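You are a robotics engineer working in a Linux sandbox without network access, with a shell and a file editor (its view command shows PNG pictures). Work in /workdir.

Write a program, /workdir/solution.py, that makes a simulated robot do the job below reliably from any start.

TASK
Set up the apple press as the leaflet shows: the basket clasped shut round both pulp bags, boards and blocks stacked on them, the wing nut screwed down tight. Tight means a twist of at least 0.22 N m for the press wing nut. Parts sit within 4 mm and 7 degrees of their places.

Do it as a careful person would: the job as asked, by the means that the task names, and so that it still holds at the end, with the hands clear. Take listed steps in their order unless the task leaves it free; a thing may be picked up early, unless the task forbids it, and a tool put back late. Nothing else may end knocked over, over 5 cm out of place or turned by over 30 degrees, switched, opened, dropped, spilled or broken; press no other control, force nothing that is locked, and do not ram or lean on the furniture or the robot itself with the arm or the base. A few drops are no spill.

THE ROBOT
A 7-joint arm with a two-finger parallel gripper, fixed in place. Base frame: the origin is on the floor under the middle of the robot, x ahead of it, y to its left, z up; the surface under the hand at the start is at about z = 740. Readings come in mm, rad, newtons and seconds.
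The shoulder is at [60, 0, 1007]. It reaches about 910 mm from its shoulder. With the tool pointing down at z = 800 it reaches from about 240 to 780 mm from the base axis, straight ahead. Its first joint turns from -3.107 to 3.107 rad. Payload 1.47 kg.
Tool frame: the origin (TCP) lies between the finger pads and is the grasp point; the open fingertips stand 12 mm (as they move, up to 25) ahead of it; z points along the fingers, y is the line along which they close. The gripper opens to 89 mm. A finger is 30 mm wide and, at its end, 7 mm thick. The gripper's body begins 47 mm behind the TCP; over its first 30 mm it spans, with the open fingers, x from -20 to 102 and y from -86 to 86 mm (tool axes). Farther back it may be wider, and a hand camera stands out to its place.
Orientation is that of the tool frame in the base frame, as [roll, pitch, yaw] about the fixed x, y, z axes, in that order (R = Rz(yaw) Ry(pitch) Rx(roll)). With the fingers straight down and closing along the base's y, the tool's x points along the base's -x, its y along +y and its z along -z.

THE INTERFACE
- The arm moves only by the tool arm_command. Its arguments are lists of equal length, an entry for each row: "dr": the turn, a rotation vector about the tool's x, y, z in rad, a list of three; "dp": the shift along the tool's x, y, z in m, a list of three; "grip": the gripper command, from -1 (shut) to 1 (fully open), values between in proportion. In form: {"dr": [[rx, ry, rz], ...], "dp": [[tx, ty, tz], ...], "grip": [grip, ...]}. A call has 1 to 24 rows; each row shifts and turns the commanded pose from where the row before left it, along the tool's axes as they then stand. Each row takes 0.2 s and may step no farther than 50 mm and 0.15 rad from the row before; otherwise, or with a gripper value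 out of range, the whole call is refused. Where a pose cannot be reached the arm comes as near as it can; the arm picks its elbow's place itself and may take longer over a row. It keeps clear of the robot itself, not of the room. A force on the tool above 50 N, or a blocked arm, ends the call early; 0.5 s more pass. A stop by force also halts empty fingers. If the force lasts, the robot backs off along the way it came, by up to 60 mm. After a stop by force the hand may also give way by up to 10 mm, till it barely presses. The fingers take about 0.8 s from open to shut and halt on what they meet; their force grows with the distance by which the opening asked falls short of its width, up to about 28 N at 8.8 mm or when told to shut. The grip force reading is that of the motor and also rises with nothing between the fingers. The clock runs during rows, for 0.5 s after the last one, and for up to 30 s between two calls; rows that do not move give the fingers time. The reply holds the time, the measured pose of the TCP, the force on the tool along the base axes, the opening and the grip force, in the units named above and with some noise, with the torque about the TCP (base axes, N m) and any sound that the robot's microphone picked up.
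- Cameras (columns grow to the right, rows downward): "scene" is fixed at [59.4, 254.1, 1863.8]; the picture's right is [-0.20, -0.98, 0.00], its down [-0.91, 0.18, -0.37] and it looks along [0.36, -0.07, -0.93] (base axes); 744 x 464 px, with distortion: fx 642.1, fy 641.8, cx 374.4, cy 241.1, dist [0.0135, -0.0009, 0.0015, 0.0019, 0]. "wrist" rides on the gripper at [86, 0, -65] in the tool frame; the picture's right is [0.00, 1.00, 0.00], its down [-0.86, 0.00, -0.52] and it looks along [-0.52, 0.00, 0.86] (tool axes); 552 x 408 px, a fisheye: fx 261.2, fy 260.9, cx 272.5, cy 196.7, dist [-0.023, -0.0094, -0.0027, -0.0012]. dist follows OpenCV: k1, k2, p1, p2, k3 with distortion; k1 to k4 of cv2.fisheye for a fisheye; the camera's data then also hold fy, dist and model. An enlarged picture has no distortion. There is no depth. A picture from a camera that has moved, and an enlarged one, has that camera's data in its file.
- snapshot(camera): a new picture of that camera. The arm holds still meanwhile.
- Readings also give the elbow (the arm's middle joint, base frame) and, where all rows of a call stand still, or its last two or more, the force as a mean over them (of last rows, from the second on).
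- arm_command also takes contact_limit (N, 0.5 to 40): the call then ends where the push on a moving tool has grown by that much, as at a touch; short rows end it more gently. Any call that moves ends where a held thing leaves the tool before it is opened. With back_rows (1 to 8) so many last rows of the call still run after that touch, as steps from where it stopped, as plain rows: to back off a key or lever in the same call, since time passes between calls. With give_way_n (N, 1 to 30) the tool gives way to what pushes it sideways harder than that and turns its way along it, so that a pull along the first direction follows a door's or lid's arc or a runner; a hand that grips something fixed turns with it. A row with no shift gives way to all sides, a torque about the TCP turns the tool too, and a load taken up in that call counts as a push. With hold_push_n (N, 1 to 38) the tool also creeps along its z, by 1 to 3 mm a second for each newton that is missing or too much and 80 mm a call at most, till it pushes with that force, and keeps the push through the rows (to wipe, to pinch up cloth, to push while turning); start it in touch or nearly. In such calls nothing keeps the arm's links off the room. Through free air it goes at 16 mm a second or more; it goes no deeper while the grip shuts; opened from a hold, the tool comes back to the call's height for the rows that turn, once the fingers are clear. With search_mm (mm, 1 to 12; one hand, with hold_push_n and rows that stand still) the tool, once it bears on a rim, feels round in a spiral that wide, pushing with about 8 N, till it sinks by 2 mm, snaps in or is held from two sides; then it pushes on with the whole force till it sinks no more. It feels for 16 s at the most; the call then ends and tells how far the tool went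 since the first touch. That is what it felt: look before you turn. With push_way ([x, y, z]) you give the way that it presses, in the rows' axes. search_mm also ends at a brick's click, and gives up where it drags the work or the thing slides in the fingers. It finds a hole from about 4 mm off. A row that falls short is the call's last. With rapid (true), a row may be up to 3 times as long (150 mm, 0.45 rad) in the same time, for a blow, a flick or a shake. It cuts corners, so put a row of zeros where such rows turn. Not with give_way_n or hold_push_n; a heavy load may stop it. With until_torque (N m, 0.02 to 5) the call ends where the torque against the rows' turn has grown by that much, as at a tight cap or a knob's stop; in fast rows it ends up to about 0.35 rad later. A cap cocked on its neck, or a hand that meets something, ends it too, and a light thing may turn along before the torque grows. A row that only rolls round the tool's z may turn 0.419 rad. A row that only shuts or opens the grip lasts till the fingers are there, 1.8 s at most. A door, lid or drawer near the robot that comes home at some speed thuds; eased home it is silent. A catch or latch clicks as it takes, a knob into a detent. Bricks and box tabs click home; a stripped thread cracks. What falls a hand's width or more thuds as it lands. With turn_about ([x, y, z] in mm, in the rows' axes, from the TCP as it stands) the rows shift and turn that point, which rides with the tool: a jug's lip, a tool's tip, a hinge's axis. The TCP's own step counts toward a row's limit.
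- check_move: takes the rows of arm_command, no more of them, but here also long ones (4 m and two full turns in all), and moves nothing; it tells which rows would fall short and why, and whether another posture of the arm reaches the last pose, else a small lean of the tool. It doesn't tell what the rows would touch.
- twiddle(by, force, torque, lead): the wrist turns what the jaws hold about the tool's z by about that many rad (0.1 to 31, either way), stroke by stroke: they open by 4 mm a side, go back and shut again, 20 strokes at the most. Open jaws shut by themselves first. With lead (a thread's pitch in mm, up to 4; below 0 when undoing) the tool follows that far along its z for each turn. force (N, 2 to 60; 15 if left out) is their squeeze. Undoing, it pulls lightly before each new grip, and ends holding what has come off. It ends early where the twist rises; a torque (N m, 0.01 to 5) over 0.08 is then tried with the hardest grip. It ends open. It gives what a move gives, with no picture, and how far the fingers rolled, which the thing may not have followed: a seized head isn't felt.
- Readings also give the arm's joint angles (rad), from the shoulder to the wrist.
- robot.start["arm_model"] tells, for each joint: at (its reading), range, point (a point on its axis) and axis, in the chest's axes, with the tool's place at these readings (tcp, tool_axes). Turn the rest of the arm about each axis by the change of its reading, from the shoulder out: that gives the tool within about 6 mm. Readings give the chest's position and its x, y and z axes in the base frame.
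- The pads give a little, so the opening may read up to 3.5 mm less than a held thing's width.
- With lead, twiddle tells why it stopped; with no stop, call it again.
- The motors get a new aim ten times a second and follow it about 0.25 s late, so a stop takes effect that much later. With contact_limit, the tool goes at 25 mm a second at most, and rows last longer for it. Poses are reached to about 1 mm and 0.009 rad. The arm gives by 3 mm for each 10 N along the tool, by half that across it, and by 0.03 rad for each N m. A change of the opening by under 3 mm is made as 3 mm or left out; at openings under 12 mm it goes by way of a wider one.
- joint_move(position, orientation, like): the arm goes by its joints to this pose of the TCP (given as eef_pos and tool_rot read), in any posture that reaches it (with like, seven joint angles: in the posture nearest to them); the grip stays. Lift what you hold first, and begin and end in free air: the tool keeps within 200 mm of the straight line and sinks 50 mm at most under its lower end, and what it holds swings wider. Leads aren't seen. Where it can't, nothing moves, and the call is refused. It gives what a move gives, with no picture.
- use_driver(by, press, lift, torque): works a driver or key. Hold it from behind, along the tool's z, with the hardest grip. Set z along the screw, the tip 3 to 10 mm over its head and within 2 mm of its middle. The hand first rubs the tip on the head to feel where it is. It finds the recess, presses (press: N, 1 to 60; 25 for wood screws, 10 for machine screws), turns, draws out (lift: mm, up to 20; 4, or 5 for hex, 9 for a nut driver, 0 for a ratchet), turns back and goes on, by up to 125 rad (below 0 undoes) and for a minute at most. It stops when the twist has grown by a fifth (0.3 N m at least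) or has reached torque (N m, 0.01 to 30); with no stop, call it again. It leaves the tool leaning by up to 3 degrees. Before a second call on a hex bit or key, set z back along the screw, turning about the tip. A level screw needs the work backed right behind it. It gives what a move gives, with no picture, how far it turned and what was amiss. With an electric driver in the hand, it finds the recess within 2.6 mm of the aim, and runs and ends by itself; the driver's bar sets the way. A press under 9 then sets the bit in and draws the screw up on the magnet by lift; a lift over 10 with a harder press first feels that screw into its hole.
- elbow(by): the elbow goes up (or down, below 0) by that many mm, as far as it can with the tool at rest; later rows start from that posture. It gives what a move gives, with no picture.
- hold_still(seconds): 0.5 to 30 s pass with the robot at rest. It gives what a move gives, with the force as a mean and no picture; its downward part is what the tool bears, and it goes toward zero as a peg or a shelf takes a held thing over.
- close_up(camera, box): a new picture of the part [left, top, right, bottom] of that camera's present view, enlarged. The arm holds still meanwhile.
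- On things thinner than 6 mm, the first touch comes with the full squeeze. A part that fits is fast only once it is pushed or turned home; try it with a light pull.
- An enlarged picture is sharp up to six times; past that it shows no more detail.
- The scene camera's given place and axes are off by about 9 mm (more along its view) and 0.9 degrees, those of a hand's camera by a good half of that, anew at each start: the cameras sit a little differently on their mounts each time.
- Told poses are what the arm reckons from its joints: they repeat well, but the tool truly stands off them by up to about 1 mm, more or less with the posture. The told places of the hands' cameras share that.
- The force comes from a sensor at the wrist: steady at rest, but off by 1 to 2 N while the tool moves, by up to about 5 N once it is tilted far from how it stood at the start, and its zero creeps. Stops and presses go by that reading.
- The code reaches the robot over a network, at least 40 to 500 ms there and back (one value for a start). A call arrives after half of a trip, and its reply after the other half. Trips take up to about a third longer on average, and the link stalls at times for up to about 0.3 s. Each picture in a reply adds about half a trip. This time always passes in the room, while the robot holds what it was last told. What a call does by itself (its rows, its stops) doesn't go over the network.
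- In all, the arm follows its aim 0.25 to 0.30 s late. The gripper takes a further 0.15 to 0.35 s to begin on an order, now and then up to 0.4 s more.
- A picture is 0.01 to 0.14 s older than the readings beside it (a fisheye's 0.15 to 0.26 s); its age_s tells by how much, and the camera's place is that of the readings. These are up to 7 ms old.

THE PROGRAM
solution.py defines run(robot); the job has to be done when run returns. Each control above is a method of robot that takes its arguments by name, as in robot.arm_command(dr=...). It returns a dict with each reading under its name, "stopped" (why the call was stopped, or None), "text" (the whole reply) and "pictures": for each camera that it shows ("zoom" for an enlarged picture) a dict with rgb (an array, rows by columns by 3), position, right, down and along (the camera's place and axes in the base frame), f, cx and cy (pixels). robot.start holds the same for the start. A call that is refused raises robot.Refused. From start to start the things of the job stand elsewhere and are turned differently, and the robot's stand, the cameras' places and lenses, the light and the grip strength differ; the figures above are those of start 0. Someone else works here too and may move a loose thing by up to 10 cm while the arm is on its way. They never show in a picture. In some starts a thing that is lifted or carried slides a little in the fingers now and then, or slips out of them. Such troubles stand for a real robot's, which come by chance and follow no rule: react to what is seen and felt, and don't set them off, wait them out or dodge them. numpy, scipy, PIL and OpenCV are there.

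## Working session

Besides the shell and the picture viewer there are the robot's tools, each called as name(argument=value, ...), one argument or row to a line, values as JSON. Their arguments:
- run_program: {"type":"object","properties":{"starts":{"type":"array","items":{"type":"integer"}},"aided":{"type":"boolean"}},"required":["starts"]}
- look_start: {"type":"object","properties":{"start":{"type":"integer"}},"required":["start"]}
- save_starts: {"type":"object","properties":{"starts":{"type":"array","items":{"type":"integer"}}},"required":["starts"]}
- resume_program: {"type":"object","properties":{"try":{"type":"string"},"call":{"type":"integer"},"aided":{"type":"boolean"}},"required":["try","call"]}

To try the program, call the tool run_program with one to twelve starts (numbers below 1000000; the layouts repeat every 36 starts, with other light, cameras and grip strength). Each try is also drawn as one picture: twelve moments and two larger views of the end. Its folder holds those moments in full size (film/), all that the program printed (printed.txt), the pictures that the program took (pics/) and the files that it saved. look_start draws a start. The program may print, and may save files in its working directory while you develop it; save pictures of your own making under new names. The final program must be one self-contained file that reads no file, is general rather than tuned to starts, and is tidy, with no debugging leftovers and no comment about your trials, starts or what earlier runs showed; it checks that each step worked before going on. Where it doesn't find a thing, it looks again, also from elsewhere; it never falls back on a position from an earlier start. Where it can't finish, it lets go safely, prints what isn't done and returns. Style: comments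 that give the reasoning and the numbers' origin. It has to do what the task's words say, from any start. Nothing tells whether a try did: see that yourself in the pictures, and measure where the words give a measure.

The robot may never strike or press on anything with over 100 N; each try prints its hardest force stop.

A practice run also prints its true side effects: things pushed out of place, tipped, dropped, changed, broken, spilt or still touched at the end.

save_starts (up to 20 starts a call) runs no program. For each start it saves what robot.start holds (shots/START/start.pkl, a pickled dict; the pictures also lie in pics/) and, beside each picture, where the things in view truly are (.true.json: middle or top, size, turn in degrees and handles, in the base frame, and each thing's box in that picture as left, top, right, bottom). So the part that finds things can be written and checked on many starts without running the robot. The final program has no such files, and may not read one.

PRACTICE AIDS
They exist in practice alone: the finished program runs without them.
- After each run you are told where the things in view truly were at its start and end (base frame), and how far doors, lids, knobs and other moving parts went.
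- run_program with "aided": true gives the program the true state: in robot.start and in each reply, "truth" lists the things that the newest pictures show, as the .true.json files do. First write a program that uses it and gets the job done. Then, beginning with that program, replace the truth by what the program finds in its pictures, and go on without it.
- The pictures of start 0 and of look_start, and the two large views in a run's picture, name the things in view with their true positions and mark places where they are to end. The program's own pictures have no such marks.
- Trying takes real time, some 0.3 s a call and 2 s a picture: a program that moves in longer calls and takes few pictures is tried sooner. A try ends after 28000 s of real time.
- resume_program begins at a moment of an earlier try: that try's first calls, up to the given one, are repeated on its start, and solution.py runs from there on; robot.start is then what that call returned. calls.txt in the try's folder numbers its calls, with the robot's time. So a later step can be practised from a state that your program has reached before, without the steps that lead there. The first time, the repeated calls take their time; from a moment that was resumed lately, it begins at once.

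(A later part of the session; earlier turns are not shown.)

```bash
cd /workdir; cat src/a_geometry.py src/b_parts.py
```

```text
import collections
import contextlib
import copy
import functools
import itertools

import numpy as np
import cv2
from scipy.spatial import ConvexHull, KDTree
from scipy.spatial.transform import Rotation

inv = np.linalg.inv
norm = np.linalg.norm
rad = np.radians
UP = np.array([0.0, 0.0, 1.0])


# ---------------------------------------------------------------- poses (4 x 4, mm)

def pose(place=(0, 0, 0), turn=(0, 0, 0)):
    """A pose from a place and either a rotation vector or a rotation matrix."""
    T = np.eye(4)
    T[:3, :3] = turn if np.ndim(turn) == 2 else Rotation.from_rotvec(turn).as_matrix()
    T[:3, 3] = place
    return T


def flat(x, y, z, yaw=0.0):
    return pose((x, y, z), (0, 0, yaw))


def apply(T, points):
    return np.asarray(points, float) @ T[:3, :3].T + T[:3, 3]


def shifted(T, by):
    return pose(by) @ T


def turn_of(T):
    return Rotation.from_matrix(T[:3, :3]).as_rotvec()


def yaw_of(T):
    return np.arctan2(T[1, 0], T[0, 0])


def lean_of(T):
    return np.arccos(np.clip(T[2, 2], -1, 1))


def wrap(angle):
    return (angle + np.pi) % (2 * np.pi) - np.pi


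def nudged(T, pivot, shift, turn):
    """T turned about a pivot and shifted, both in the frame that T is given in."""
    return pose(pivot + shift, turn) @ shifted(T, -pivot)


def between(A, B, share):
    """The pose that share of the way from A to B, straight and turning evenly."""
    turned = A[:3, :3] @ pose(turn=share * turn_of(inv(A) @ B))[:3, :3]
    return pose(A[:3, 3] + share * (B[:3, 3] - A[:3, 3]), turned)


# ---------------------------------------------------------------- shapes

def arc(r, first=0, last=360, n=48, at=(0, 0)):
    a = rad(np.linspace(first, last, n + 1))
    return np.c_[r * np.cos(a), r * np.sin(a)] + at


def level(xy, z):
    return np.c_[xy, np.full(len(xy), float(z))]


def prism(xy, low, high):
    return np.r_[level(xy, low), level(xy, high)]


def disc(r, low, high, n=32, at=(0, 0)):
    return prism(arc(r, n=n, at=at)[1:], low, high)


def box(x0, x1, y0, y1, low, high):
    return prism(np.array([[x0, y0], [x1, y0], [x1, y1], [x0, y1]], float), low, high)


def mirrored(points, axis):
    """The points and their mirror image."""
    return [points, points * (1 - 2 * np.eye(3)[axis])]


# How the materials differ from the table in the logarithms of brightness, redness and blueness (measured).
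PLAIN, WARM, BROWN, RED, DARK = np.array([[0, 0, 0], [-0.1, 0.3, -0.3], [-0.35, 0.5, -0.4], [-0.6, 1.2, 0.1], [-1.1, 0, 0.2]])


class Shape:
    """A thing as convex solids, with points along their edges for matching and for clearances.

    solids are (corners, tone) pairs; shells are alike but hide nothing; wires are extra lines such as
    the mouth of a hole; fillers hide and collide but are too rough to match against a picture.
    """

    def __init__(self, solids, wires=(), shells=(), fillers=(), step=2.5):
        self.faces, lines = [], []
        bodies = [*solids, *[(corners, None) for corners in fillers], *shells]
        for k, (corners, tone) in enumerate(bodies):
            hull = ConvexHull(corners)
            if k < len(solids) + len(fillers):
                self.faces.append(np.unique(hull.equations.round(5), axis=0))
            for f, (triangle, beside) in enumerate(zip(hull.simplices, hull.neighbors)):
                for j in range(3):
                    n1, n2 = hull.equations[f, :3], hull.equations[beside[j], :3]
                    if beside[j] > f and n1 @ n2 < 0.99999:
                        lines.append([*corners[triangle[j - 1]], *corners[triangle[j - 2]], *n1, *n2,
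                                      *(PLAIN if tone is None else tone), k, tone is not None])
        for wire in wires:
            lines += [[*a, *b, *np.zeros(9), -1, True] for a, b in zip(wire[:-1], wire[1:])]
        lines = np.array(lines)
        run = lines[:, 3:6] - lines[:, :3]
        length = norm(run, axis=1)
        count = np.maximum(1, np.round(length / step)).astype(int)
        line = np.repeat(np.arange(len(lines)), count)
        share = np.concatenate([(np.arange(n) + 0.5) / n for n in count])
        self.points = lines[line, :3] + run[line] * share[:, None]
        self.along = (run / length[:, None])[line]
        self.weight = (length / count / step)[line]
        self.side1, self.side2, self.tone = lines[line, 6:9], lines[line, 9:12], lines[line, 12:15]
        self.owner, self.drawn = lines[line, 15].astype(int), lines[line, 16] > 0
        self.crease = (self.side1 * self.side2).sum(1) < 0.75
        self.solids = [corners for corners, _ in bodies]
        self.corners = np.concatenate(self.solids)
        self.middle = (self.corners.min(0) + self.corners.max(0)) / 2
        self.radius = norm(self.corners - self.middle, axis=1).max()
        self.low = np.array([corners.min(0) for corners, _ in bodies[:len(self.faces)]])
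        self.high = np.array([corners.max(0) for corners, _ in bodies[:len(self.faces)]])
        # One point per 4 mm cell is enough for clearances.
        outline = np.r_[self.corners, self.points]
        self.probes = outline[np.unique(np.round(outline / 4), axis=0, return_index=True)[1]]

    def skin(self):
        """Points all over the solids' faces, about 8 mm apart."""
        points = []
        for corners in self.solids:
            for a, b, c in corners[ConvexHull(corners).simplices]:
                n = int(max(norm(b - a), norm(c - a), norm(c - b)) / 8) + 1
                i, j = np.tril_indices(n + 1)
                points.append(a + np.outer(i - j, b - a) / n + np.outer(j, c - a) / n)
        points = np.concatenate(points)
        return points[np.unique(np.round(points / (7, 7, 4)), axis=0, return_index=True)[1]]

    def hides(self, eye, points, owner=None):
        """Which of the points lie behind one of the solids, seen from eye (all in the shape's frame)."""
        ray = points - eye
        short_of = 1 - 0.4 / norm(ray, axis=1)
        hidden = np.zeros(len(points), bool)
        for k, faces in enumerate(self.faces):
            rate = ray @ faces[:, :3].T
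            meet = -(faces[:, :3] @ eye + faces[:, 3] + 0.05) / np.where(np.abs(rate) < 1e-9, 1e-9, rate)
            enter, leave = np.where(rate < 0, meet, 0).max(1), np.where(rate >= 0, meet, 1).min(1)
            hit = enter < np.minimum(leave, short_of)
            hidden |= hit if owner is None else hit & (owner != k)
        return hidden

    def visible(self, eye):
        """The edge points seen from eye, and which of them lie on an outline."""
        towards = eye - self.points
        front1, front2 = (towards * self.side1).sum(1) > 0, (towards * self.side2).sum(1) > 0
        outline = front1 != front2
        seen = np.flatnonzero(self.drawn & (outline | (self.crease & front1) | (self.owner < 0)))
        seen = seen[~self.hides(eye, self.points[seen], self.owner[seen])]
        return seen, outline[seen]

    def distance(self, points, limit):
        """The least distance of the points from the solids, up to limit; below 0 inside."""
        reach = max(limit, 0)
        for axis in (2, 0, 1):
            points = points[(points[:, axis] > self.low[:, axis].min() - reach)
                            & (points[:, axis] < self.high[:, axis].max() + reach)]
        if len(points):
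            close = ((points.max(0) > self.low - reach) & (points.min(0) < self.high + reach)).all(1)
            for k in np.flatnonzero(close):
                near = points[((points > self.low[k] - reach) & (points < self.high[k] + reach)).all(1)]
                if len(near):
                    limit = min(limit, (near @ self.faces[k][:, :3].T + self.faces[k][:, 3]).max(1).min())
        return limit


def clearance(shape, T, others, limit=15.0):
    """The gap between a shape at T and the nearest of others, a list of (shape, pose), up to limit."""
    for other, U in others:
        relative = inv(U) @ T
        if norm(apply(relative, shape.middle) - other.middle) < shape.radius + other.radius + limit:
            limit = other.distance(apply(relative, shape.probes), limit)
            limit = shape.distance(apply(inv(relative), other.probes), limit)
    return limit


np.set_printoptions(suppress=True, linewidth=220, precision=1)  # build: drop
KNOWN = {'stopped','time','eef_pos','tool_rot','ft_force','ft_torque','finger_gap','grip_force','joint angles','elbow','chest position','chest axes','text','pictures','truth','mean force',"joints allow a turn about the tool's z of", 'arm_model'}  # build: drop
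def LOG(*a): print(*a, file=open("log.txt", "a"))  # build: drop
STATE = dict(n=-1, truth=None)  # build: drop
def KEEP(p, gap): import pickle; pickle.dump({**p, 'gap': gap, 'truth': STATE['truth']}, open("pics.pks", "ab")); STATE['n'] += 1; return STATE['n']  # build: drop
def TRUE(job, thing, view): import probe; probe.compare(job, thing, view)  # build: drop
def HOOK(name, *a): import probe; getattr(probe, "on_" + name, lambda *a: 0)(*a)  # build: drop
from a_geometry import *  # build: drop


# ---------------------------------------------------------------- the press and the hand (mm, measured)
# Each part's frame lies in its underside. Basket halves, bags and boards have it on the axis of their
# arc, which bulges toward +y. The pan has it on the table under the spindle, x along the black keys.

FLOOR, SPINDLE_TOP, EYE_X = 42.0, 215.0, 72.0
HEIGHT = dict(basket=94.0, clasp=50.0, bag=88.0, board=14.0, block=20.0, plate=16.0, nut=24.0)


def sector(inner, outer, first, last, low, high):
    return prism(np.r_[arc(outer, first, last, 2), arc(inner, first, last, 1)], low, high)


def half_moon(r, chord):
    first = np.degrees(np.arcsin(chord / r))
    return arc(r, first, 180 - first, 24)


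def ball(r, at):
    rings = [level(arc(r * np.cos(a), n=16)[1:], r * np.sin(a)) for a in rad(np.linspace(-80, 80, 9))]
    return np.concatenate(rings)[:, [2, 0, 1]] + at


def make_pan():
    spindle = np.r_[disc(6.1, FLOOR, 212.7, 24), level(arc(4.5, n=24)[1:], SPINDLE_TOP)]
    keys = [(key, DARK) for key in mirrored(box(50, 74.1, -1.8, 1.8, FLOOR, 42.6), 0)]
    bowl = np.r_[level(arc(88.6, n=96)[1:], 37.8), level(arc(91.1, n=96)[1:], 56.4)]
    ribs = [level(np.r_[arc(71.5, a - 18, a + 18, 8), arc(67, a + 18, a - 18, 8), arc(71.5, a - 18, n=0)], 46.6)
            for a in range(30, 360, 60)]
    return Shape([(spindle, PLAIN), *keys], [level(arc(88, n=96), 56.4), *ribs], [(bowl, RED)])


def make_basket():
    staves = [sector(55, 62, middle - 8.85, middle + 8.85, 0, 94) for middle in 90 + 20.4 * np.arange(-3.5, 4)]
    ends = mirrored(box(49.3, 62.8, 2, 6.6, 0, 94), 0)
    eyes = mirrored(disc(6.25, 68.5, 82, 20, (EYE_X, 6.4)), 0)
    mouths = mirrored(level(arc(4.4, n=20, at=(EYE_X, 6.4)), 82), 0)
    shape = Shape([(wood, WARM) for wood in staves + ends] + [(eye, RED) for eye in eyes], mouths, step=2.0)
    # The staves' outer edges run too close to the hoops to be told from them.
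    shape.drawn &= (norm(shape.points[:, :2], axis=1) < 61.2) | (shape.points[:, 1] < 5) | (np.abs(shape.points[:, 0]) > 64)
    return shape


def make_clasp():
    """Two prongs under a head that is 5 mm thick, though its rounded edges show as if it were 3."""
    prongs = mirrored(np.r_[disc(2.2, 1.6, 25, 12, (0, 7)), disc(1, -0.4, 0, 12, (0, 7))], 1)
    return Shape([(steel, PLAIN) for steel in [box(-1.5, 1.5, -10, 10, 25, 49.5), *prongs]], step=1.0)


def make_bag():
    """A half cylinder rounded by 6 mm at its corners and 4 mm at its ends, so that only its outline shows."""
    rings = []
    for bend in rad([0, 30, 60, 90]):
        inset, short = 4 * (1 - np.cos(bend)), 4 * (1 - np.sin(bend))
        outline = np.r_[arc(51.8 - inset, 20, 160, 18), arc(6 - inset, 185, 270, 3, (-43, 15.5)),
                        arc(6 - inset, -90, -5, 3, (43, 15.5))]
        rings.append(prism(outline, 2 + short, 88.5 - short))
    return Shape([(np.concatenate(rings), WARM)])


def make_nut():
    arms = mirrored(disc(4.5, 15, 44, 16)[:, [2, 0, 1]] + (0, 0, 14), 0)
    knobs = mirrored(ball(7.6, (48.2, 0, 14.5)), 0)
    return Shape([(iron, RED) for iron in [disc(15.8, 0, 24, 40), *arms, *knobs]],
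                 [level(arc(6.2, n=32), 24)], step=1.5)


def upright(yz, x0, x1):
    return prism(np.array(yz, float), x0, x1)[:, [2, 0, 1]]


def make_stand():
    """A leaflet's stand: a board that leans back by 30 degrees over a foot plate, on two gussets."""
    board = upright([(0, 2), (150, 264), (152.6, 262.5), (3.5, 2)], -210, 210)
    gussets = mirrored(upright([(3.5, 2), (183, 2), (123, 210)], 126, 128), 0)
    return Shape([(card, PLAIN) for card in [board, box(-210, 210, 0, 194, 0, 2), *gussets]], step=6)


SHAPE = dict(
    pan=make_pan(), basket=make_basket(), clasp=make_clasp(), bag=make_bag(), nut=make_nut(), stand=make_stand(),
    # Boards and blocks have rounded edges, so that their outlines lie 1 mm under their tops.
    board=Shape([(prism(half_moon(53.2, 7.7), 0, 13), BROWN)]),
    block=Shape([(box(-42, 42, -12, 12, 0, 19), WARM)]),
    plate=Shape([(disc(37, 0, 5, 64), DARK), (disc(13.8, 5, 16, 32), DARK)], [level(arc(6.6, n=24), 16)], step=1.5),
    holder=Shape([(box(-50, 50, -22, 22, 0, 24), WARM)]),
)
# What the pan blocks: the bowl on its legs, the spindle, and the spout, which may be on either side.
PAN_BULK = Shape([(disc(91, 0, 57), RED), (box(-8, 8, -122, 122, 0, 50), RED), (disc(6.1, 57, SPINDLE_TOP, 12), PLAIN)])


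def fingertip(gap):
    """How far the fingertips stand ahead of the TCP: they swing on 55 mm links as the jaws close."""
    return np.sqrt(55.0 ** 2 - (gap / 2 - 9) ** 2) - 29.9


def blade(half, r, end, near, far):
    """A layer of a finger with rounded corners, in a frame at the fingertip on the pad's face."""
    outline = np.r_[arc(r, 0, 90, 3, (half - r, end - r)), arc(r, 90, 180, 3, (r - half, end - r)),
                    [[-half, -38.2], [half, -38.2]]]
    return prism(outline, near, far)[:, [0, 2, 1]]


FINGER = [blade(15, 4.3, -1.15, 0, 2), blade(15.1, 3.6, 0.2, 2, 6.9), box(-6.9, 6.9, 6.9, 13.9, -45, -11)]


def jaws(gap):
    """Corners of the fingers' layers, and of rough blocks for their links and the palm, in the tool frame."""
    tip = np.array([0, gap / 2, fingertip(gap)])
    links = np.r_[box(-13, 13, 4, 15, -48, -30) + tip, box(-13, 13, 8, 26, -50, -45),
                  box(-7, 7, 30, 48.5, -76, -68) + tip]
    return ([side for layer in FINGER for side in mirrored(layer + tip, 1)],
            [*mirrored(links, 1), box(-22, 25, -50, 50, -125, -47)])


@functools.cache
def hand(gap):
    """The whole hand with camera and wrist, at an opening in whole mm."""
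    fingers, palm = jaws(gap)
    behind = [box(20, 105, -16, 16, -95, -47), box(-56, -30, -25, 25, -118, -78), disc(50, -290, -125, 12)]
    return Shape([(layer, DARK) for layer in fingers], fillers=palm + behind, step=3.0)
```

```bash
cd /workdir; cat src/c_vision.py src/d_arm.py
```

```text
from a_geometry import *  # build: drop


# ---------------------------------------------------------------- pictures and model fitting

class View:
    """A picture of the hand camera with its lens and the camera pose that the robot told."""

    def __init__(self, picture):
        self.rgb = picture["rgb"]
        axes = np.array([picture["right"], picture["down"], picture["along"]]).T
        self.told = pose(picture["position"], Rotation.from_matrix(axes).as_matrix())
        self.f, self.fy = picture["f"], picture.get("fy", picture["f"])
        self.centre = np.array([picture["cx"], picture["cy"]])
        self.fisheye = picture["dist"] if picture.get("model") == "fisheye" else None
        self.covered = np.zeros(self.rgb.shape[:2], np.uint8)
        # Logarithms make edges equally strong in light and shade; the offset tames grain in the dark.
        log = np.log(cv2.GaussianBlur(self.rgb.astype(np.float32), (0, 0), 0.8) + 12)
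        self.tones = np.dstack([log.mean(2), 2 * (log[..., 0] - log[..., 1]), 2 * (log[..., 2] - log[..., 1])])
        self.grain = np.median(norm(self.tones[::4, 2:] - self.tones[::4, :-2], axis=2)) / 2

    def pixels(self, points):
        """Where points, given in the camera's frame, show in the picture."""
        if self.fisheye is None:
            scale = 1 / np.maximum(points[:, 2], 1e-3)
        else:
            r = np.maximum(np.hypot(points[:, 0], points[:, 1]), 1e-9)
            angle = np.arctan2(r, points[:, 2])
            bent = np.minimum(angle, 1.3) ** 2
            scale = angle * (1 + bent * np.polyval(self.fisheye[::-1], bent)) / r
        return points[:, :2] * scale[:, None] * (self.f, self.fy) + self.centre

    def holds(self, pixels, margin=4):
        """Which pixels lie in the picture and are not covered by the hand."""
        height, width = self.rgb.shape[:2]
        inside = ((pixels > margin) & (pixels < np.array([width, height]) - 1 - margin)).all(1)
        if self.fisheye is not None:
            # The fisheye's image circle ends a little over 1 rad off its axis.
            inside &= norm(pixels - self.centre, axis=1) < self.f
        column, row = pixels[inside].astype(int).T
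        inside[inside] = self.covered[row, column] == 0
        return inside

    def silhouette(self, solids, T):
        """A mask of convex solids, given by their corners, at T in the camera's frame."""
        mask = np.zeros(self.rgb.shape[:2], np.uint8)
        shares = np.linspace(0, 1, 12)[:, None, None, None]
        for corners in solids:
            if len(corners) <= 24:
                # Long edges bend in the fisheye or pass behind the camera, so points along them count too.
                corners = (shares * corners[:, None] + (1 - shares) * corners).reshape(-1, 3)
            points = apply(T, corners)
            pixels = self.pixels(points[points[:, 2] > 2]).clip(-4000, 4000)
            if len(pixels):
                cv2.fillConvexPoly(mask, cv2.convexHull(np.round(pixels).astype(np.int32)), 1)
        return mask


class Edges:
    """A shape's visible edge points in one view, and the picture's edge strength across each of them.

    T is the shape's pose in the camera's frame; screens are (shape, pose) pairs that may hide it;
    reach is how far to each side of an edge the picture is read, in mm.
    """

    def __init__(self, view, shape, T, screens, reach):
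        seen, outline = shape.visible(inv(T)[:3, 3])
        at = apply(T, shape.points[seen])
        self.view = view
        pixels = view.pixels(at)
        along = view.pixels(apply(T, shape.points[seen] + 0.1 * shape.along[seen])) - pixels
        scale = view.f / norm(at, axis=1)
        stretch = norm(along, axis=1) / (0.1 * scale)
        keep = view.holds(pixels) & (stretch > 0.2)
        for screen, U in screens:
            keep[keep] = ~screen.hides(inv(U)[:3, 3], apply(inv(U), at[keep]))
        seen, outline, self.pixels, self.scale = seen[keep], outline[keep], pixels[keep], scale[keep]
        self.seen = seen
        # An edge counts by its length in the picture, and less still if it runs toward the camera.
        self.points, self.weight = shape.points[seen], shape.weight[seen] * self.scale * np.minimum(stretch[keep], 1) ** 2
        if not len(seen):
            return
        along = along[keep] / norm(along[keep], axis=1)[:, None]
        across = np.c_[-along[:, 1], along[:, 0]]
        outward = view.pixels(apply(T, self.points + 0.1 * (shape.side1 + shape.side2)[seen])) - self.pixels
        self.across = across * np.where((outward * across).sum(1) < 0, -1, 1)[:, None]
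        self.span = int(np.ceil(max(3, reach * np.median(self.scale))))
        offsets = np.arange(-self.span - 2, self.span + 3)
        spots = self.pixels[:, None] + offsets[None, :, None] * self.across[:, None]
        left, middle, right = (cv2.remap(view.tones, (spots + aside * along[:, None]).astype(np.float32), None,
                                         cv2.INTER_LINEAR, borderMode=cv2.BORDER_REPLICATE) for aside in (-2, 0, 2))
        profile = (left + middle + right) / 3
        drop = (profile[:, :-2] - profile[:, 2:]) / 2
        size = norm(drop, axis=2) + 1e-6
        # An edge of the picture that crosses the line also changes along it; at 27 degrees it counts half.
        askew = norm(left - right, axis=2)[:, 2:-2] / 4
        # An outline counts less where the step from the outside does not lead toward its material's colour.
        tone = shape.tone[seen, None]
        toward = (view.bare + tone - profile[:, 4:]) * (outline[:, None, None] & tone.any(2, keepdims=True))
        toward /= np.maximum(norm(toward, axis=2, keepdims=True), 0.35)
        agree = (drop[:, 1:-1] * toward).sum(2) / size[:, 1:-1]
        trust = np.clip(0.8 - 0.3 * norm(toward, axis=2) + agree, 0.1, 1)
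        before, size, after = size[:, :-2], size[:, 1:-1], size[:, 2:]
        # Saturating at a few times the grain keeps one strong edge from outweighing many faint ones.
        self.strength = ((size >= before) & (size > after)) * trust * size ** 2 / (size ** 2 + (2 * askew) ** 2 + (2.5 * view.grain) ** 2)
        self.size = size
        self.offset = offsets[2:-2] + np.clip(0.5 * (before - after) / np.minimum(before - 2 * size + after, -1e-9), -0.5, 0.5)

    def shifts(self, T):
        """How many pixels outward each point lies with the shape at T instead."""
        return ((self.view.pixels(apply(T, self.points)) - self.pixels) * self.across).sum(1)

    def nearest(self, width):
        """Offset in pixels and strength of the best edge within about width mm of each point."""
        width = np.maximum(width * self.scale, 1.0)[:, None]
        pull = self.strength * self.size ** 0.25 * np.exp(-0.5 * (self.offset / width) ** 2)
        best = np.arange(len(pull)), pull.argmax(1)
        return self.offset[best], self.strength[best]

    def support(self):
        """The weight of the points that lie on an edge of the picture, to half a millimetre or a pixel."""
        width = np.maximum(0.5 * self.scale, 1.0)[:, None]
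        return self.weight @ (self.strength * np.exp(-0.5 * (self.offset / width) ** 2)).max(1)


def traced(view, shape, T, width):
    """A copy of a shape with the very edges that an enlarged picture shows within about width mm of it at T."""
    edges = Edges(view, shape, T, (), 3 * width)
    offset, strength = edges.nearest(width)
    at = apply(T, edges.points)
    at[:, :2] += edges.across * (offset * at[:, 2] / view.f)[:, None]
    outline = copy.copy(shape)
    outline.points, outline.faces, outline.owner = shape.points.copy(), [], np.full(len(shape.points), -1)
    outline.points[edges.seen] = apply(inv(T), at)
    outline.drawn = np.isin(np.arange(len(shape.points)), edges.seen[strength > 0.3])
    return outline


class Fit:
    """Matches shapes to pictures by moving some parameters x, which are expected near 0.

    Each term is (view, shape, place, screens): place(x) is the shape's pose in that camera's frame.
    spread tells how far each parameter may be off; reach how far that may move an edge, in mm.
    A random search over the edge strengths picks the right edges, then least squares settles on them.
    """

    def __init__(self, terms, spread, reach, start=0.0):
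        self.terms, self.spread = terms, np.asarray(spread, float)
        self.x = np.zeros(len(spread)) + start
        self.support, self.count = 0.0, 0.0
        self.error = self.spread.copy()
        for share in (1.0, 0.4) if reach > 3 else (1.0,):
            self._search(reach * share, share)
        for width in (0.9, 0.6, 0.5):
            self._settle(width)
        found = [edges for edges, _ in self._read(1.5)]
        if found:
            self.count = sum(edges.weight.sum() for edges in found)
            self.support = sum(edges.support() for edges in found) / self.count

    def _read(self, reach):
        """Each term's edges and how they move, in pixels per spread of each parameter."""
        read = []
        for view, shape, place, screens in self.terms:
            edges = Edges(view, shape, place(self.x), screens, reach)
            if len(edges.points):
                slopes = [edges.shifts(place(self.x + 0.01 * step)) * 100 for step in np.diag(self.spread)]
                read.append((edges, np.array(slopes).T))
        return read

    def _search(self, reach, share):
        read = self._read(reach)
        if not read:
            return
        total = sum(edges.weight.sum() for edges, _ in read)
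        chance = np.random.default_rng(0)
        size = len(self.x)
        best = np.zeros((1, size))
        for narrowing in (1, 0.6, 0.35, 0.2, 0.1):
            tries = np.r_[best, best[chance.integers(len(best), size=700)]
                          + share * narrowing * chance.normal(size=(700, size))]
            score = -0.004 * ((tries + self.x / self.spread) ** 2).sum(1)
            for edges, slopes in read:
                blur = max(0.8, 0.2 * reach * narrowing * np.median(edges.scale))
                steps = np.arange(-edges.span, edges.span + 1)
                bell = np.exp(-0.5 * ((steps[:, None] - steps) / blur) ** 2).astype(np.float32)
                gain = np.pad(np.minimum(edges.strength.astype(np.float32) @ bell, 1), ((0, 0), (1, 1)))
                column = np.clip(np.rint(tries @ slopes.T).astype(int) + edges.span + 1, 0, 2 * edges.span + 2)
                score += gain[np.arange(len(gain)), column] @ edges.weight / total
            best = tries[np.argsort(-score)[:20]]
        self.x = self.x + best[0] * self.spread

    def _settle(self, width):
        slopes, misses, weights, widths = [], [], [], []
        for edges, slope in self._read(3 * width):
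            offset, strength = edges.nearest(width)
            slopes.append(slope / edges.scale[:, None])
            misses.append(offset / edges.scale)
            weights.append(edges.weight * strength)
            widths.append(np.maximum(width, 1 / edges.scale))
        if not slopes:
            return
        slopes, misses, weights, widths = map(np.concatenate, (slopes, misses, weights, widths))
        step = np.zeros(len(self.x))
        for _ in range(5):
            # Neighbouring points err alike, so each counts as a measurement good to only 0.7 mm.
            weight = weights / (1 + ((misses - slopes @ step) / widths) ** 2) ** 2 / 0.7 ** 2
            normal = slopes.T @ (slopes * weight[:, None]) + np.eye(len(step))
            step = np.linalg.solve(normal, slopes.T @ (weight * misses) - self.x / self.spread)
        self.x = self.x + step * self.spread
        self.error = np.sqrt(np.diag(inv(normal))) * self.spread


def fit_widely(terms, spread, reach, wider):
    """A Fit, or one with the spread wider by these factors where that matches clearly better."""
    near, far = Fit(terms, spread, reach), Fit(terms, np.multiply(spread, wider), 2.5 * reach)
    return far if far.support > near.support + 0.04 else near
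from b_parts import *  # build: drop
from c_vision import *  # build: drop


# ---------------------------------------------------------------- the arm

FULL_GAP = 88.8


def pointing(yaw, tilt=0.0):
    """A tool orientation with the camera's side toward yaw and the fingers tilted that way from straight down."""
    return (pose(turn=(0, 0, yaw)) @ pose(turn=(np.pi, 0, 0)) @ pose(turn=(0, tilt, 0)))[:3, :3]


def heading(T):
    """The yaw and tilt of a tool pose."""
    yaw = np.arctan2(T[0, 1], -T[1, 1])
    return yaw, np.arctan2(T[:2, 2] @ (np.cos(yaw), np.sin(yaw)), -T[2, 2])


class Reach:
    """Inverse kinematics from the robot's own description of its joints."""

    def __init__(self, start):
        model = start["arm_model"]
        chest = pose(start["chest position"], np.array(start["chest axes"]).T)
        self.at, self.range = np.array(model["at"]), np.array(model["range"])
        self.point, self.axis = apply(chest, model["point"]), np.array(model["axis"]) @ chest[:3, :3].T
        self.axis /= norm(self.axis, axis=1)[:, None]
        self.tool = chest @ pose(model["tcp"], Rotation.from_matrix(np.array(model["tool_axes"]).T).as_matrix())
        self.shoulder = self.point[0]

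    def bearing(self, place):
        return np.arctan2(place[1] - self.shoulder[1], place[0] - self.shoulder[0])

    def _forward(self, joints):
        T, axes, points = np.eye(4), [], []
        turns = Rotation.from_rotvec(self.axis * (joints - self.at)[:, None]).as_matrix()
        for point, axis, turn in zip(self.point, self.axis, turns):
            axes.append(T[:3, :3] @ axis)
            points.append(apply(T, point))
            T = T @ pose(point - turn @ point, turn)
        T = T @ self.tool
        # Places are scaled by 300 mm, the arm's link length, to weigh as much as turns.
        return T, np.r_[np.cross(axes, T[:3, 3] - np.array(points)).T / 300, np.array(axes).T]

    def slack(self, T):
        """How much of the arm's length is left: the wrist lies 247 mm behind the TCP and 76 mm aside,
        and upper arm and forearm stretch to 649 mm."""
        way = T[:3, 3] - 247 * T[:3, 2] - self.shoulder
        ahead = way @ T[:3, 2]
        return 649 - np.hypot(ahead, norm(way - ahead * T[:3, 2]) - 76)

    def joints(self, T, margin=0.12):
        """The elbow-up posture that reaches T with every joint that far inside its range, or None."""
        if self.slack(T) < 8:
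            return None
        bearing = self.bearing(T[:3, 3] - 247 * T[:3, 2])
        joints = np.array([bearing, 0.2, 0, 1.7, 0, 1.4, wrap(bearing - heading(T)[0])])
        for _ in range(40):
            now, slopes = self._forward(joints)
            miss = np.r_[(T[:3, 3] - now[:3, 3]) / 300, turn_of(T @ inv(now))]
            if norm(miss) < 0.002:
                inside = (joints > self.range[:, 0] + margin) & (joints < self.range[:, 1] - margin)
                return joints if inside.all() else None
            # Leaving the upper arm's roll at 0 keeps the elbow straight above the line to the wrist.
            slopes[:, 2] = 0
            step = slopes.T @ np.linalg.solve(slopes @ slopes.T + 1e-3 * np.eye(6), miss)
            joints += step * min(1, 0.5 / np.abs(step).max())
        return None


class Arm:
    """Moves the tool to poses in the base frame and keeps the latest readings.

    Rows count from the commanded pose, while the joints land on steps of about 1 mm and 0.009 rad.
    So the commanded pose is kept as aim; counting from the measured one would add two such errors.
    """

    def __init__(self, robot):
        self.robot, self.reach = robot, Reach(robot.start)
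        self.grip = 1.0
        self._read(robot.start)
        self.aim = self.T

    def _read(self, reply):
        self.T = pose(reply["eef_pos"], Rotation.from_euler("xyz", reply["tool_rot"]).as_matrix())
        self.gap, self.joints = reply["finger_gap"], np.array(reply["joint angles"])
        self.force, self.torque = np.array(reply.get("mean force", reply["ft_force"])), np.array(reply["ft_torque"])
        self.stopped = reply["stopped"]
        LOG("   ", reply["time"], self.T[:3, 3], "F", self.force, "T", self.torque * 100, "gap", self.gap, "q3,7", self.joints[[2, 6]], (self.stopped or "")[:80], {k: v for k, v in reply.items() if k not in KNOWN and not k.startswith("stopped")} or "")  # build: drop
        return self.stopped

    def _arrived(self, aim):
        """Keeps aim as the commanded pose, unless the tool was stopped or has been led elsewhere."""
        off = inv(aim) @ self.T
        astray = norm(off[:3, 3]) > 2 or norm(turn_of(off)) > 0.02
        self.aim = self.T if self.stopped or astray else aim

    def rows(self, moves, **options):
        """Runs rows, each a pose relative to the one before; returns why they were stopped, or None."""
        for k in range(0, len(moves), 24):
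            some = moves[k:k + 24]
            self._read(self.robot.arm_command(dr=[turn_of(move).tolist() for move in some],
                                              dp=[(move[:3, 3] / 1000).tolist() for move in some],
                                              grip=[self.grip] * len(some), **options))
            self._arrived(functools.reduce(np.matmul, some, self.aim))
            if self.stopped:
                break
        return self.stopped

    def go(self, *goals, step=30.0, turn=0.12, rest=1, **options):
        """Goes straight through the poses, at most step mm and turn rad a row, then rests for some rows."""
        path = [self.aim]
        for goal in goals:
            here = path[-1]
            count = int(max(norm(goal[:3, 3] - here[:3, 3]) / step, norm(turn_of(inv(here) @ goal)) / turn)) + 1
            path += [between(here, goal, (k + 1) / count) for k in range(count)]
        return self.rows([inv(a) @ b for a, b in zip(path, path[1:])] + [np.eye(4)] * rest, **options)

    def move(self, by, **options):
        return self.go(shifted(self.aim, by), **options)

    def rest(self, seconds=0.5):
        self._read(self.robot.hold_still(seconds=seconds))

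    def jaws(self, gap):
        """Opens to gap mm; 0 grips with full force. Returns the opening reached."""
        self.grip = float(np.clip(2 * gap / FULL_GAP - 1, -1, 1))
        self.rows([np.eye(4)] * 3)
        return self.gap

    def swing(self, T):
        """Goes by the joints to T in the elbow-up posture; returns whether it could."""
        joints = self.reach.joints(T, 0.02)
        if joints is None:
            return False
        angles = Rotation.from_matrix(T[:3, :3]).as_euler("xyz")
        try:
            self._read(self.robot.joint_move(position=T[:3, 3].tolist(), orientation=angles.tolist(), like=joints.tolist()))
        except self.robot.Refused as refusal:  # build: plain
            LOG("refused", refusal)  # build: drop
            return False
        self._arrived(T)
        return not self.stopped
```

```bash
cd /workdir; cat src/e_eyes.py src/f_find.py
```

```text
from d_arm import *  # build: drop


# ---------------------------------------------------------------- the hand camera

WOOD, IRON, BLACK, STEEL, BARE = range(5)
TABLE = 740.0


def ramp(value, none, full):
    return np.clip((value - none) / (full - none), 0, 1)


def table_colour(view, like=None):
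    """The usual tones of the table round the spot under a camera: of all that shows there, or all like that."""
    around = np.mgrid[-240:241:10, -240:241:10].reshape(2, -1).T + view.T[:2, 3]
    pixels = view.pixels(apply(inv(view.T), level(around[norm(around, axis=1) > 330], TABLE)))
    column, row = pixels[view.holds(pixels)].astype(int).T
    tones = view.tones[row, column]
    if like is not None:
        tones = tones[norm(tones[:, 1:] - like[1:], axis=1) < 0.15]
    return np.median(tones, axis=0) if len(tones) > 100 else like


def materials(view):
    """Per pixel, how far it looks like each material, judged against the bare table's tones."""
    light, red, blue = np.moveaxis(view.tones - view.bare, 2, 0)
    # In these units bags are 0.4 warmer than the table and wood 0.5 to 1; red paint is 0.8 redder or
    # more and the boards 0.5; the plate is 0.8 darker and, unlike a shadow, 0.35 cooler.
    warm, iron = red - blue, ramp(red, 0.55, 0.8)
    cool = ramp(warm, -0.08, -0.22)
    return np.dstack([ramp(warm, 0.12, 0.3) * (1 - iron), iron, ramp(light, -0.3, -0.55) * cool,
                      np.maximum(cool, ramp(light, 0.2, 0.35) * (warm < 0.15)) * (light > -0.4),
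                      ramp(np.abs(warm + 0.04), 0.3, 0.2)]).astype(np.float32)


def term(view, shape, place, screens=()):
    """A Fit term from poses in the base frame: place(x) for the shape, (shape, pose) pairs for the screens."""
    back = inv(view.T)
    return view, shape, lambda x: back @ place(x), [(other, back @ U) for other, U in screens]


def settle(views, shape, T, others=(), slide=4.0, twist=5.0, widely=False):
    """Fits a thing that rests on a level support, within about slide mm and twist degrees: (pose, Fit)."""
    pivot = apply(T, shape.middle)

    def moved(x):
        return nudged(T, pivot, (x[0], x[1], 0), (0, 0, rad(x[2])))

    task = ([term(view, shape, moved, others) for view in views], [slide, slide, twist],
            2.5 * max(slide, rad(twist) * shape.radius / 2))
    fit = fit_widely(*task, 3) if widely else Fit(*task)
    return moved(fit.x), fit


class Eyes:
    """Takes pictures with the hand camera and learns how it truly sits on its mount."""

    def __init__(self, robot, arm):
        self.robot, self.arm = robot, arm
        self.mount = inv(arm.T) @ View(robot.start["pictures"]["wrist"]).told
        self.nudge, self.bare, self.fingers = np.eye(4), None, []
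        self.first = self._view(robot.start["pictures"]["wrist"])
        self.bare = table_colour(self.first)

    def _view(self, picture):
        view = View(picture)
        # The told places of camera and TCP differ by about 1 mm, and it is the TCP's that moves go by.
        view.tool, view.gap = pose(self.arm.T[:3, 3], (view.told @ inv(self.mount))[:3, :3]), self.arm.gap
        view.told = view.tool @ self.mount
        view.number = KEEP({**picture, 'arm': self.arm.T}, view.gap)  # build: drop
        return self.frame(view)

    def frame(self, view):
        """Gives a view its true camera pose as far as known, a mask of what the hand covers, and its materials."""
        fingers, palm = jaws(view.gap)
        view.T = view.told @ self.nudge
        view.covered = cv2.dilate(view.silhouette(fingers + palm, inv(self.mount @ self.nudge)), np.ones((7, 7)))
        view.bare = self.bare if view.fisheye is None else table_colour(view, self.bare)
        view.materials = materials(view)
        return view

    def look(self):
        return self._view(self.robot.snapshot(camera="wrist")["pictures"]["wrist"])

    def zoom(self, points):
        """An enlarged picture of points in the base frame, with a border of 12 fisheye pixels."""
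        size = np.array(self.first.rgb.shape[1::-1])
        pixels = self.first.pixels(apply(inv(self.arm.T @ self.mount @ self.nudge), points)).clip(0, size)
        # Nothing shows below the palm's edge.
        palm = self.first.pixels(apply(inv(self.mount @ self.nudge), [(25, 0, -47)]))[0, 1]
        pixels[:, 1] = np.minimum(pixels[:, 1], palm)
        # Enlarging is sharp up to six times, that is down to a box of 92 pixels.
        half = np.clip(np.ptp(pixels, axis=0).max() / 2 + 12, 46, 180)
        middle = ((pixels.min(0) + pixels.max(0)) / 2).clip(half, size - half)
        return self._view(self.robot.close_up(camera="wrist", box=np.r_[middle - half, middle + half].astype(int).tolist())
                          ["pictures"]["zoom"])

    def facing(self, target, yaw, tilt, distance):
        """The tool pose that has the target in the middle of the picture, that far from the camera."""
        R = pointing(yaw, tilt)
        return pose(target - R @ apply(self.mount, (0, 0, distance)), R)

    def _finger_terms(self, nudge):
        return [(view, shape, lambda x: inv(self.mount @ nudge(x)), ()) for view, shape in self.fingers]

    def calibrate_on_fingers(self):
        """Finds the camera's place on the hand from the fingers at three openings."""
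        for gap in (16, 44, FULL_GAP):
            fingers, palm = jaws(self.arm.jaws(gap))
            view = self.zoom(apply(self.arm.T, np.concatenate(fingers)))
            view.covered[:] = 0
            self.fingers.append((view, Shape([(layer, DARK) for layer in fingers], fillers=palm, step=1.5)))
        # The mount is off by about 5 mm and half a degree; along the view it may be several times that.
        starts = [pose((0, 0, z)) for z in (-21, -14, -7, 0, 7, 14, 21)]
        fits = [Fit(self._finger_terms(lambda x: start @ pose(x[:3], x[3:])), [4, 4, 4, 0.006, 0.006, 0.006], 12)
                for start in starts]
        start, fit = max(zip(starts, fits), key=lambda entry: entry[1].support)
        self.nudge = start @ pose(fit.x[:3], fit.x[3:])
        LOG("fingers", self.nudge[:3, 3], turn_of(self.nudge) * 200, f"{fit.support:.2f}")  # build: drop

    def calibrate_on_pan(self, views, T, fine):
        """Finds the camera's turn from views of the pan, whose height is known; returns its pose and the Fit.

        The focal length may be off by up to 1 %, which acts like a stretch along the line of sight.
        Turning and stretching about the fingertips leaves what they have shown untouched.
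        """
        nudge, pivot = self.nudge, apply(inv(self.mount @ self.nudge), 20 * UP)

        def turned(x):
            return nudge @ pose(pivot + x[:3], x[3:6]) @ np.diag([1, 1, 1 + x[6], 1]) @ pose(-pivot)

        def moved(x):
            return shifted(T, (*x[7:9], 0)) @ flat(0, 0, 0, x[9])

        terms = [(view, SHAPE["pan"], lambda x, view=view: inv(view.told @ turned(x)) @ moved(x), ()) for view in views]
        if fine:
            fit = Fit(terms + self._finger_terms(turned), [0.2, 0.2, 0.5, 0.003, 0.003, 0.003, 0.003, 1, 1, 0.012], 3)
        else:
            # The fingers tell least about the camera's nod, so the search starts from three of those.
            fit = max((Fit(terms, [0.01, 0.01, 0.01, 0.008, 0.008, 0.004, 0.005, 5, 5, 0.001], 15, nod * np.eye(10)[3])
                       for nod in (-0.015, 0, 0.015)), key=lambda fit: fit.support)
        self.nudge = turned(fit.x)
        for view in views:
            self.frame(view)
        LOG("pan", self.nudge[:3, 3], turn_of(self.nudge) * 200, f"f {norm(self.nudge[:3, 2]) * 100 - 100:.2f}", moved(fit.x)[:3, 3], f"{np.degrees(yaw_of(moved(fit.x))):.1f} {fit.support:.2f}")  # build: drop
        return moved(fit.x), fit
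from e_eyes import *  # build: drop


# ---------------------------------------------------------------- finding things

MATERIAL = dict(pan=IRON, basket=WOOD, bag=WOOD, holder=WOOD, board=WOOD, nut=IRON, plate=BLACK, block=WOOD, clasp=STEEL)
CELL = 2.5


class Thing:
    """Something on the table; a clasp also knows the holder that it stands in."""

    def __init__(self, kind, T, holder=None):
        self.kind, self.shape, self.T, self.holder = kind, SHAPE[kind], T, holder

    @property
    def middle(self):
        return apply(self.T, self.shape.middle)

    @property
    def bulk(self):
        return PAN_BULK if self.kind == "pan" else self.shape, self.T


def slices(shape, rest):
    """(height, mask) for cuts through a resting shape, near its top and foot if it is tall, round its middle."""
    corners, middle = apply(rest, shape.corners), apply(rest, shape.middle)
    half = int(norm((corners - middle)[:, :2], axis=1).max() / CELL) + 5
    grid = np.mgrid[-half:half + 1, -half:half + 1].reshape(2, -1).T * CELL + middle[:2]
    heights = np.arange(corners[:, 2].min() + 1, corners[:, 2].max(), 2.0)
    masks = np.zeros((len(heights), len(grid)), np.float32)
    for mask, height in zip(masks, heights):
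        points = apply(inv(rest), level(grid, height))
        for faces in shape.faces:
            mask[(points @ faces[:, :3].T + faces[:, 3]).max(1) < 0] = 1
    broad = np.flatnonzero(masks.sum(1) > 0.6 * masks.sum(1).max())
    ends = (broad[0], broad[-1]) if broad[-1] - broad[0] > 12 else (broad[-1],)
    return [(heights[k], masks[k].reshape(2 * half + 1, -1)) for k in ends]


class Chart:
    """What several views agree to lie over each cell of a patch of the table, at any height."""

    def __init__(self, views, table, low, high):
        self.views, self.table, self.low, self.high = views, table, np.array(low, float), high
        self.size = tuple(((np.array(high) - low) / CELL).astype(int))
        self.grid = np.indices(self.size).reshape(2, -1).T * CELL + self.low
        self.layers, self.region = {}, np.ones(self.size, bool)

    def table_top(self):
        """The cells of the largest bare area, with the gaps that things on it leave filled in."""
        bare = cv2.morphologyEx((self.layer(0)[..., BARE] > 0.6).astype(np.uint8), cv2.MORPH_OPEN, np.ones((7, 7)))
        _, labels, stats, _ = cv2.connectedComponentsWithStats(bare)
        top = np.pad(labels == 1 + stats[1:, cv2.CC_STAT_AREA].argmax(), 50)
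        # A closing by 110 mm spans the pan.
        grown = cv2.distanceTransform((~top).astype(np.uint8), cv2.DIST_L2, 5) < 110 / CELL
        return (cv2.distanceTransform(grown.astype(np.uint8), cv2.DIST_L2, 5) > 105 / CELL)[50:-50, 50:-50]

    def leave_out(self, pan, stands):
        """Leaves out the pan, and what lies under or behind the stands, where print and shadows mimic parts."""
        self.region &= (norm(self.grid - pan.T[:2, 3], axis=1) > 92).reshape(self.size)
        for stand in stands:
            local = apply(inv(stand.T), level(self.grid, self.table))[:, :2]
            behind = local[:, 1] > 0 if inv(stand.T)[1, 3] < 0 else local[:, 1] < 194
            self.region &= ~(behind & (np.abs(local[:, 0]) < 230)).reshape(self.size)

    def layer(self, height):
        """The materials at that height over the table; steep, near views count most, since they see tops."""
        height = 5 * round(height / 5)
        if height not in self.layers:
            total, weights = 0, 1e-3
            for view in self.views:
                points = level(self.grid, self.table + height)
                pixels = view.pixels(apply(inv(view.T), points))
                steep = (view.T[2, 3] - points[:, 2]) / norm(points - view.T[:3, 3], axis=1)
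                weight = (view.holds(pixels) * steep ** 6).reshape(*self.size, 1).astype(np.float32)
                column, row = np.rint(pixels).astype(int).clip(0, np.array(view.rgb.shape[1::-1]) - 1).T
                total = total + weight * view.materials[row, column].reshape(*self.size, -1)
                weights = weights + weight
            self.layers[height] = total / weights
        return self.layers[height]

    def candidates(self, kind, rest, count):
        """The best poses for a kind of thing: its material inside its outline, and not round it."""
        shape = PAN_BULK if kind == "pan" else SHAPE[kind]
        cuts, yaws = slices(shape, rest), range(0, 360, 8)
        scores = np.zeros((len(yaws), *self.size), np.float32)
        for height, inside in cuts:
            ring = cv2.dilate(inside, cv2.getStructuringElement(cv2.MORPH_ELLIPSE, (7, 7))) - inside
            pattern = (inside / inside.sum() - 0.8 * ring / ring.sum()) / len(cuts)
            layer = self.layer(height)[..., MATERIAL[kind]].copy()
            for score, yaw in zip(scores, yaws):
                turned = cv2.warpAffine(pattern, cv2.getRotationMatrix2D((len(pattern) // 2,) * 2, yaw, 1), pattern.shape)
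                score += cv2.filter2D(layer, -1, turned, borderType=cv2.BORDER_CONSTANT)
        best, found = scores.max(0), []
        peaks = np.argwhere((best == cv2.dilate(best, np.ones((9, 9)))) & (best > 0.25) & self.region)
        for i, j in sorted(peaks.tolist(), key=lambda peak: -best[peak[0], peak[1]])[:count]:
            turned = flat(0, 0, self.table, rad(yaws[scores[:, i, j].argmax()])) @ rest
            place = self.low + CELL * np.array([i, j]) - apply(turned, shape.middle)[:2]
            found.append(shifted(turned, (*place, 0)))
        return found


def contrast(thing, views, known):
    """The share of a thing's silhouette that shows its material, less the share of a rim round it."""
    sums = np.zeros((2, 2))
    for view in views:
        inside = view.silhouette(thing.bulk[0].solids, inv(view.T) @ thing.T)
        width = 2 * int(np.ceil(6 * view.f / norm(thing.middle - view.T[:3, 3]))) + 1
        rim = cv2.dilate(inside, np.ones((width, width))) - cv2.dilate(inside, np.ones((3, 3)))
        for other in known:
            if norm(other.middle - thing.middle) < 250:
                rim[view.silhouette(other.bulk[0].solids, inv(view.T) @ other.T) > 0] = 0
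        for total, mask in zip(sums, (inside, rim)):
            values = view.materials[mask > view.covered, MATERIAL[thing.kind]]
            total += values.sum(), len(values)
    return (sums[:, 0] / (sums[:, 1] + 1)) @ (1, -1)


def rate(thing, views, known, **play):
    """Settles a thing on the edges in the views and tells how well it matches: over 1 if true, under 0.8 if not."""
    thing.T, fit = settle(views, thing.shape, thing.T, [other.bulk for other in known], **play)
    thing.why = contrast(thing, views, known), fit.support  # build: drop
    return contrast(thing, views, known) + 0.7 * fit.support


def steepest(views, place, count):
    """The views that show a place most nearly from above."""
    showing = [view for view in views if view.holds(view.pixels(apply(inv(view.T), [place])))[0]]
    return sorted(showing, key=lambda view: norm(view.T[:2, 3] - place[:2]))[:count]


def crowded(thing, others, depth):
    """Whether a thing would lie that deep in one of the others."""
    return (any(norm(thing.middle - other.middle) < 15 for other in others)
            or clearance(thing.shape, thing.T, [other.bulk for other in others]) < -depth)


def pick_out(chart, wanted, known):
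    """Things whose colour and edges both match and that lie clear of the known ones and of each other.

    wanted holds (kind, how many, the poses in which it may rest) triples.
    """
    rated = []
    for kind, count, rests in wanted:
        for T in [T for rest in rests for T in chart.candidates(kind, rest, 20)]:
            thing = Thing(kind, T)
            views = steepest(chart.views, thing.middle, 3)
            if views and not crowded(thing, known, 8) and contrast(thing, views, known) > 0.25:
                rated.append((rate(thing, views, known), thing))
    found, left = [], {kind: count for kind, count, _ in wanted}
    for rating, thing in sorted(rated, key=lambda entry: -entry[0]):
        if not crowded(thing, known + found, 3):
            LOG("  found" if left[thing.kind] and rating > 0.8 else "  passed", thing.kind, thing.middle, f"{np.degrees(yaw_of(thing.T)):.0f} lean {np.degrees(lean_of(thing.T)):.0f}", np.array(thing.why) * 100, round(rating, 2)) if rating > 0.65 else 0  # build: drop
            if left[thing.kind] and rating > 0.8:
                left[thing.kind] -= 1
                found.append(thing)
    return found


def line_maps(view, blur):
    """For eight directions, how much more the edges near each pixel run that way than any other."""
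    dx, dy = (cv2.Sobel(view.tones, cv2.CV_32F, *order) / 8 for order in ((1, 0), (0, 1)))
    doubled = cv2.GaussianBlur(np.dstack([(dx * dx - dy * dy).sum(2), 2 * (dx * dy).sum(2)]), (0, 0), 1.5)
    size = norm(doubled, axis=2)
    # Saturating low lets the faint rim of a foot plate count as much as print.
    strength = size / (size + 0.01 ** 2) * view.holds(np.indices(size.shape)[::-1].reshape(2, -1).T, 8).reshape(size.shape)
    angle = np.arctan2(doubled[..., 1], doubled[..., 0])
    maps = np.array([strength * np.maximum(0, -np.cos(angle - k * np.pi / 4)) ** 4 for k in range(8)], np.float32)
    return np.array([cv2.GaussianBlur(one, (0, 0), blur) for one in maps - maps.mean(0)])


def line_scores(views, maps, places, table):
    """For each (x, y, yaw) of a stand, how well the rims of its board and foot run along edges of the pictures."""
    rims = np.array([[(-210, 0, 2), (-210, 150, 264), (210, 150, 264), (210, 0, 2), (-210, 0, 2)],
                     [(-210, 0, 2), (-210, 194, 2), (210, 194, 2), (210, 0, 2), (-210, 0, 2)]], float)
    runs = np.diff(rims, axis=1).reshape(-1, 3)
    points = np.concatenate([rims[:, :-1].reshape(-1, 3) + share * runs for share in np.arange(0.1, 1, 0.16)])
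    along = np.tile(runs / 200, (6, 1))
    cos, sin = np.cos(places[:, 2:]), np.sin(places[:, 2:])
    ends = [np.dstack([p[:, 0] * cos - p[:, 1] * sin + places[:, :1], p[:, 0] * sin + p[:, 1] * cos + places[:, 1:2],
                       p[:, 2] + table + 0 * cos]).reshape(-1, 3) for p in (points, points + along)]
    total = 0
    for view, lines in zip(views, maps):
        first, second = (view.pixels(apply(inv(view.T), end)) for end in ends)
        direction = np.rint(np.arctan2(*(second - first).T[::-1]) * 8 / np.pi).astype(int) % 8
        column, row = first.astype(int).clip(0, np.array(lines.shape[:0:-1]) - 1).T
        total = total + lines[direction, row, column] * view.holds(first)
    return total.reshape(len(places), -1).mean(1)


def find_stands(chart, views):
    """The two leaflet stands, which have the table's colour and so are found by their long edges alone."""
    shape, chance, found = SHAPE["stand"], np.random.default_rng(0), []
    spots = chart.grid.reshape(*chart.size, 2)[::10, ::10][chart.region[::10, ::10]]
    spots = spots[norm(spots, axis=1) > 600]
    maps = {blur: [line_maps(view, blur) for view in views] for blur in (6, 4, 2.5, 1.5)}
    for _ in range(2):
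        places = np.array([(*spot - apply(flat(0, 0, 0, yaw), shape.middle)[:2], yaw)
                           for spot in spots for yaw in rad(np.arange(0, 360, 6))])
        for blur, spread, keep in ((6, 0, 600), (4, 12, 300), (2.5, 6, 100), (1.5, 3, 16)):
            if spread:
                places = np.repeat(places, 20, axis=0)
                places += chance.normal(size=places.shape) * spread * np.array([1, 1, 0.005])
            scores = np.concatenate([line_scores(views, maps[blur], batch, chart.table)
                                     for batch in np.array_split(places, len(places) // 2000 + 1)])
            places = places[np.argsort(-scores)]
            # One survivor per neighbourhood keeps the candidates diverse.
            places = places[np.sort(np.unique(np.round(places / (50, 50, 0.25)), axis=0, return_index=True)[1])[:keep]]
        T, fit = max((settle(views, shape, flat(x, y, chart.table, yaw), slide=4, twist=1.5) for x, y, yaw in places),
                     key=lambda entry: entry[1].support * np.sqrt(entry[1].count))
        LOG("  stand", T[:3, 3], f"{np.degrees(yaw_of(T)):.0f} {fit.support:.2f} {fit.count:.0f}")  # build: drop
        found.append(Thing("stand", T))
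        # Two stands cannot overlap, and searching beside the first keeps it from crowding out the second.
        spots = spots[norm(spots - found[0].middle[:2], axis=1) > 380]
    return found


def turn_of_keys(views, T):
    """The pan's pose turned so that its keys lie where the views show least of the red floor."""
    keys = level(np.c_[np.r_[-72:-51:3, 54:73:3], np.zeros(14)], FLOOR)

    def redness(U):
        pixels = [view.pixels(apply(inv(view.T) @ U, keys)) for view in views]
        return np.mean([view.tones[row, column, :2].sum() for view, some in zip(views, pixels)
                        for column, row in some[view.holds(some)].astype(int)])

    return min((T @ flat(0, 0, 0, yaw) for yaw in rad(np.arange(-90, 90, 0.5))), key=redness)
```

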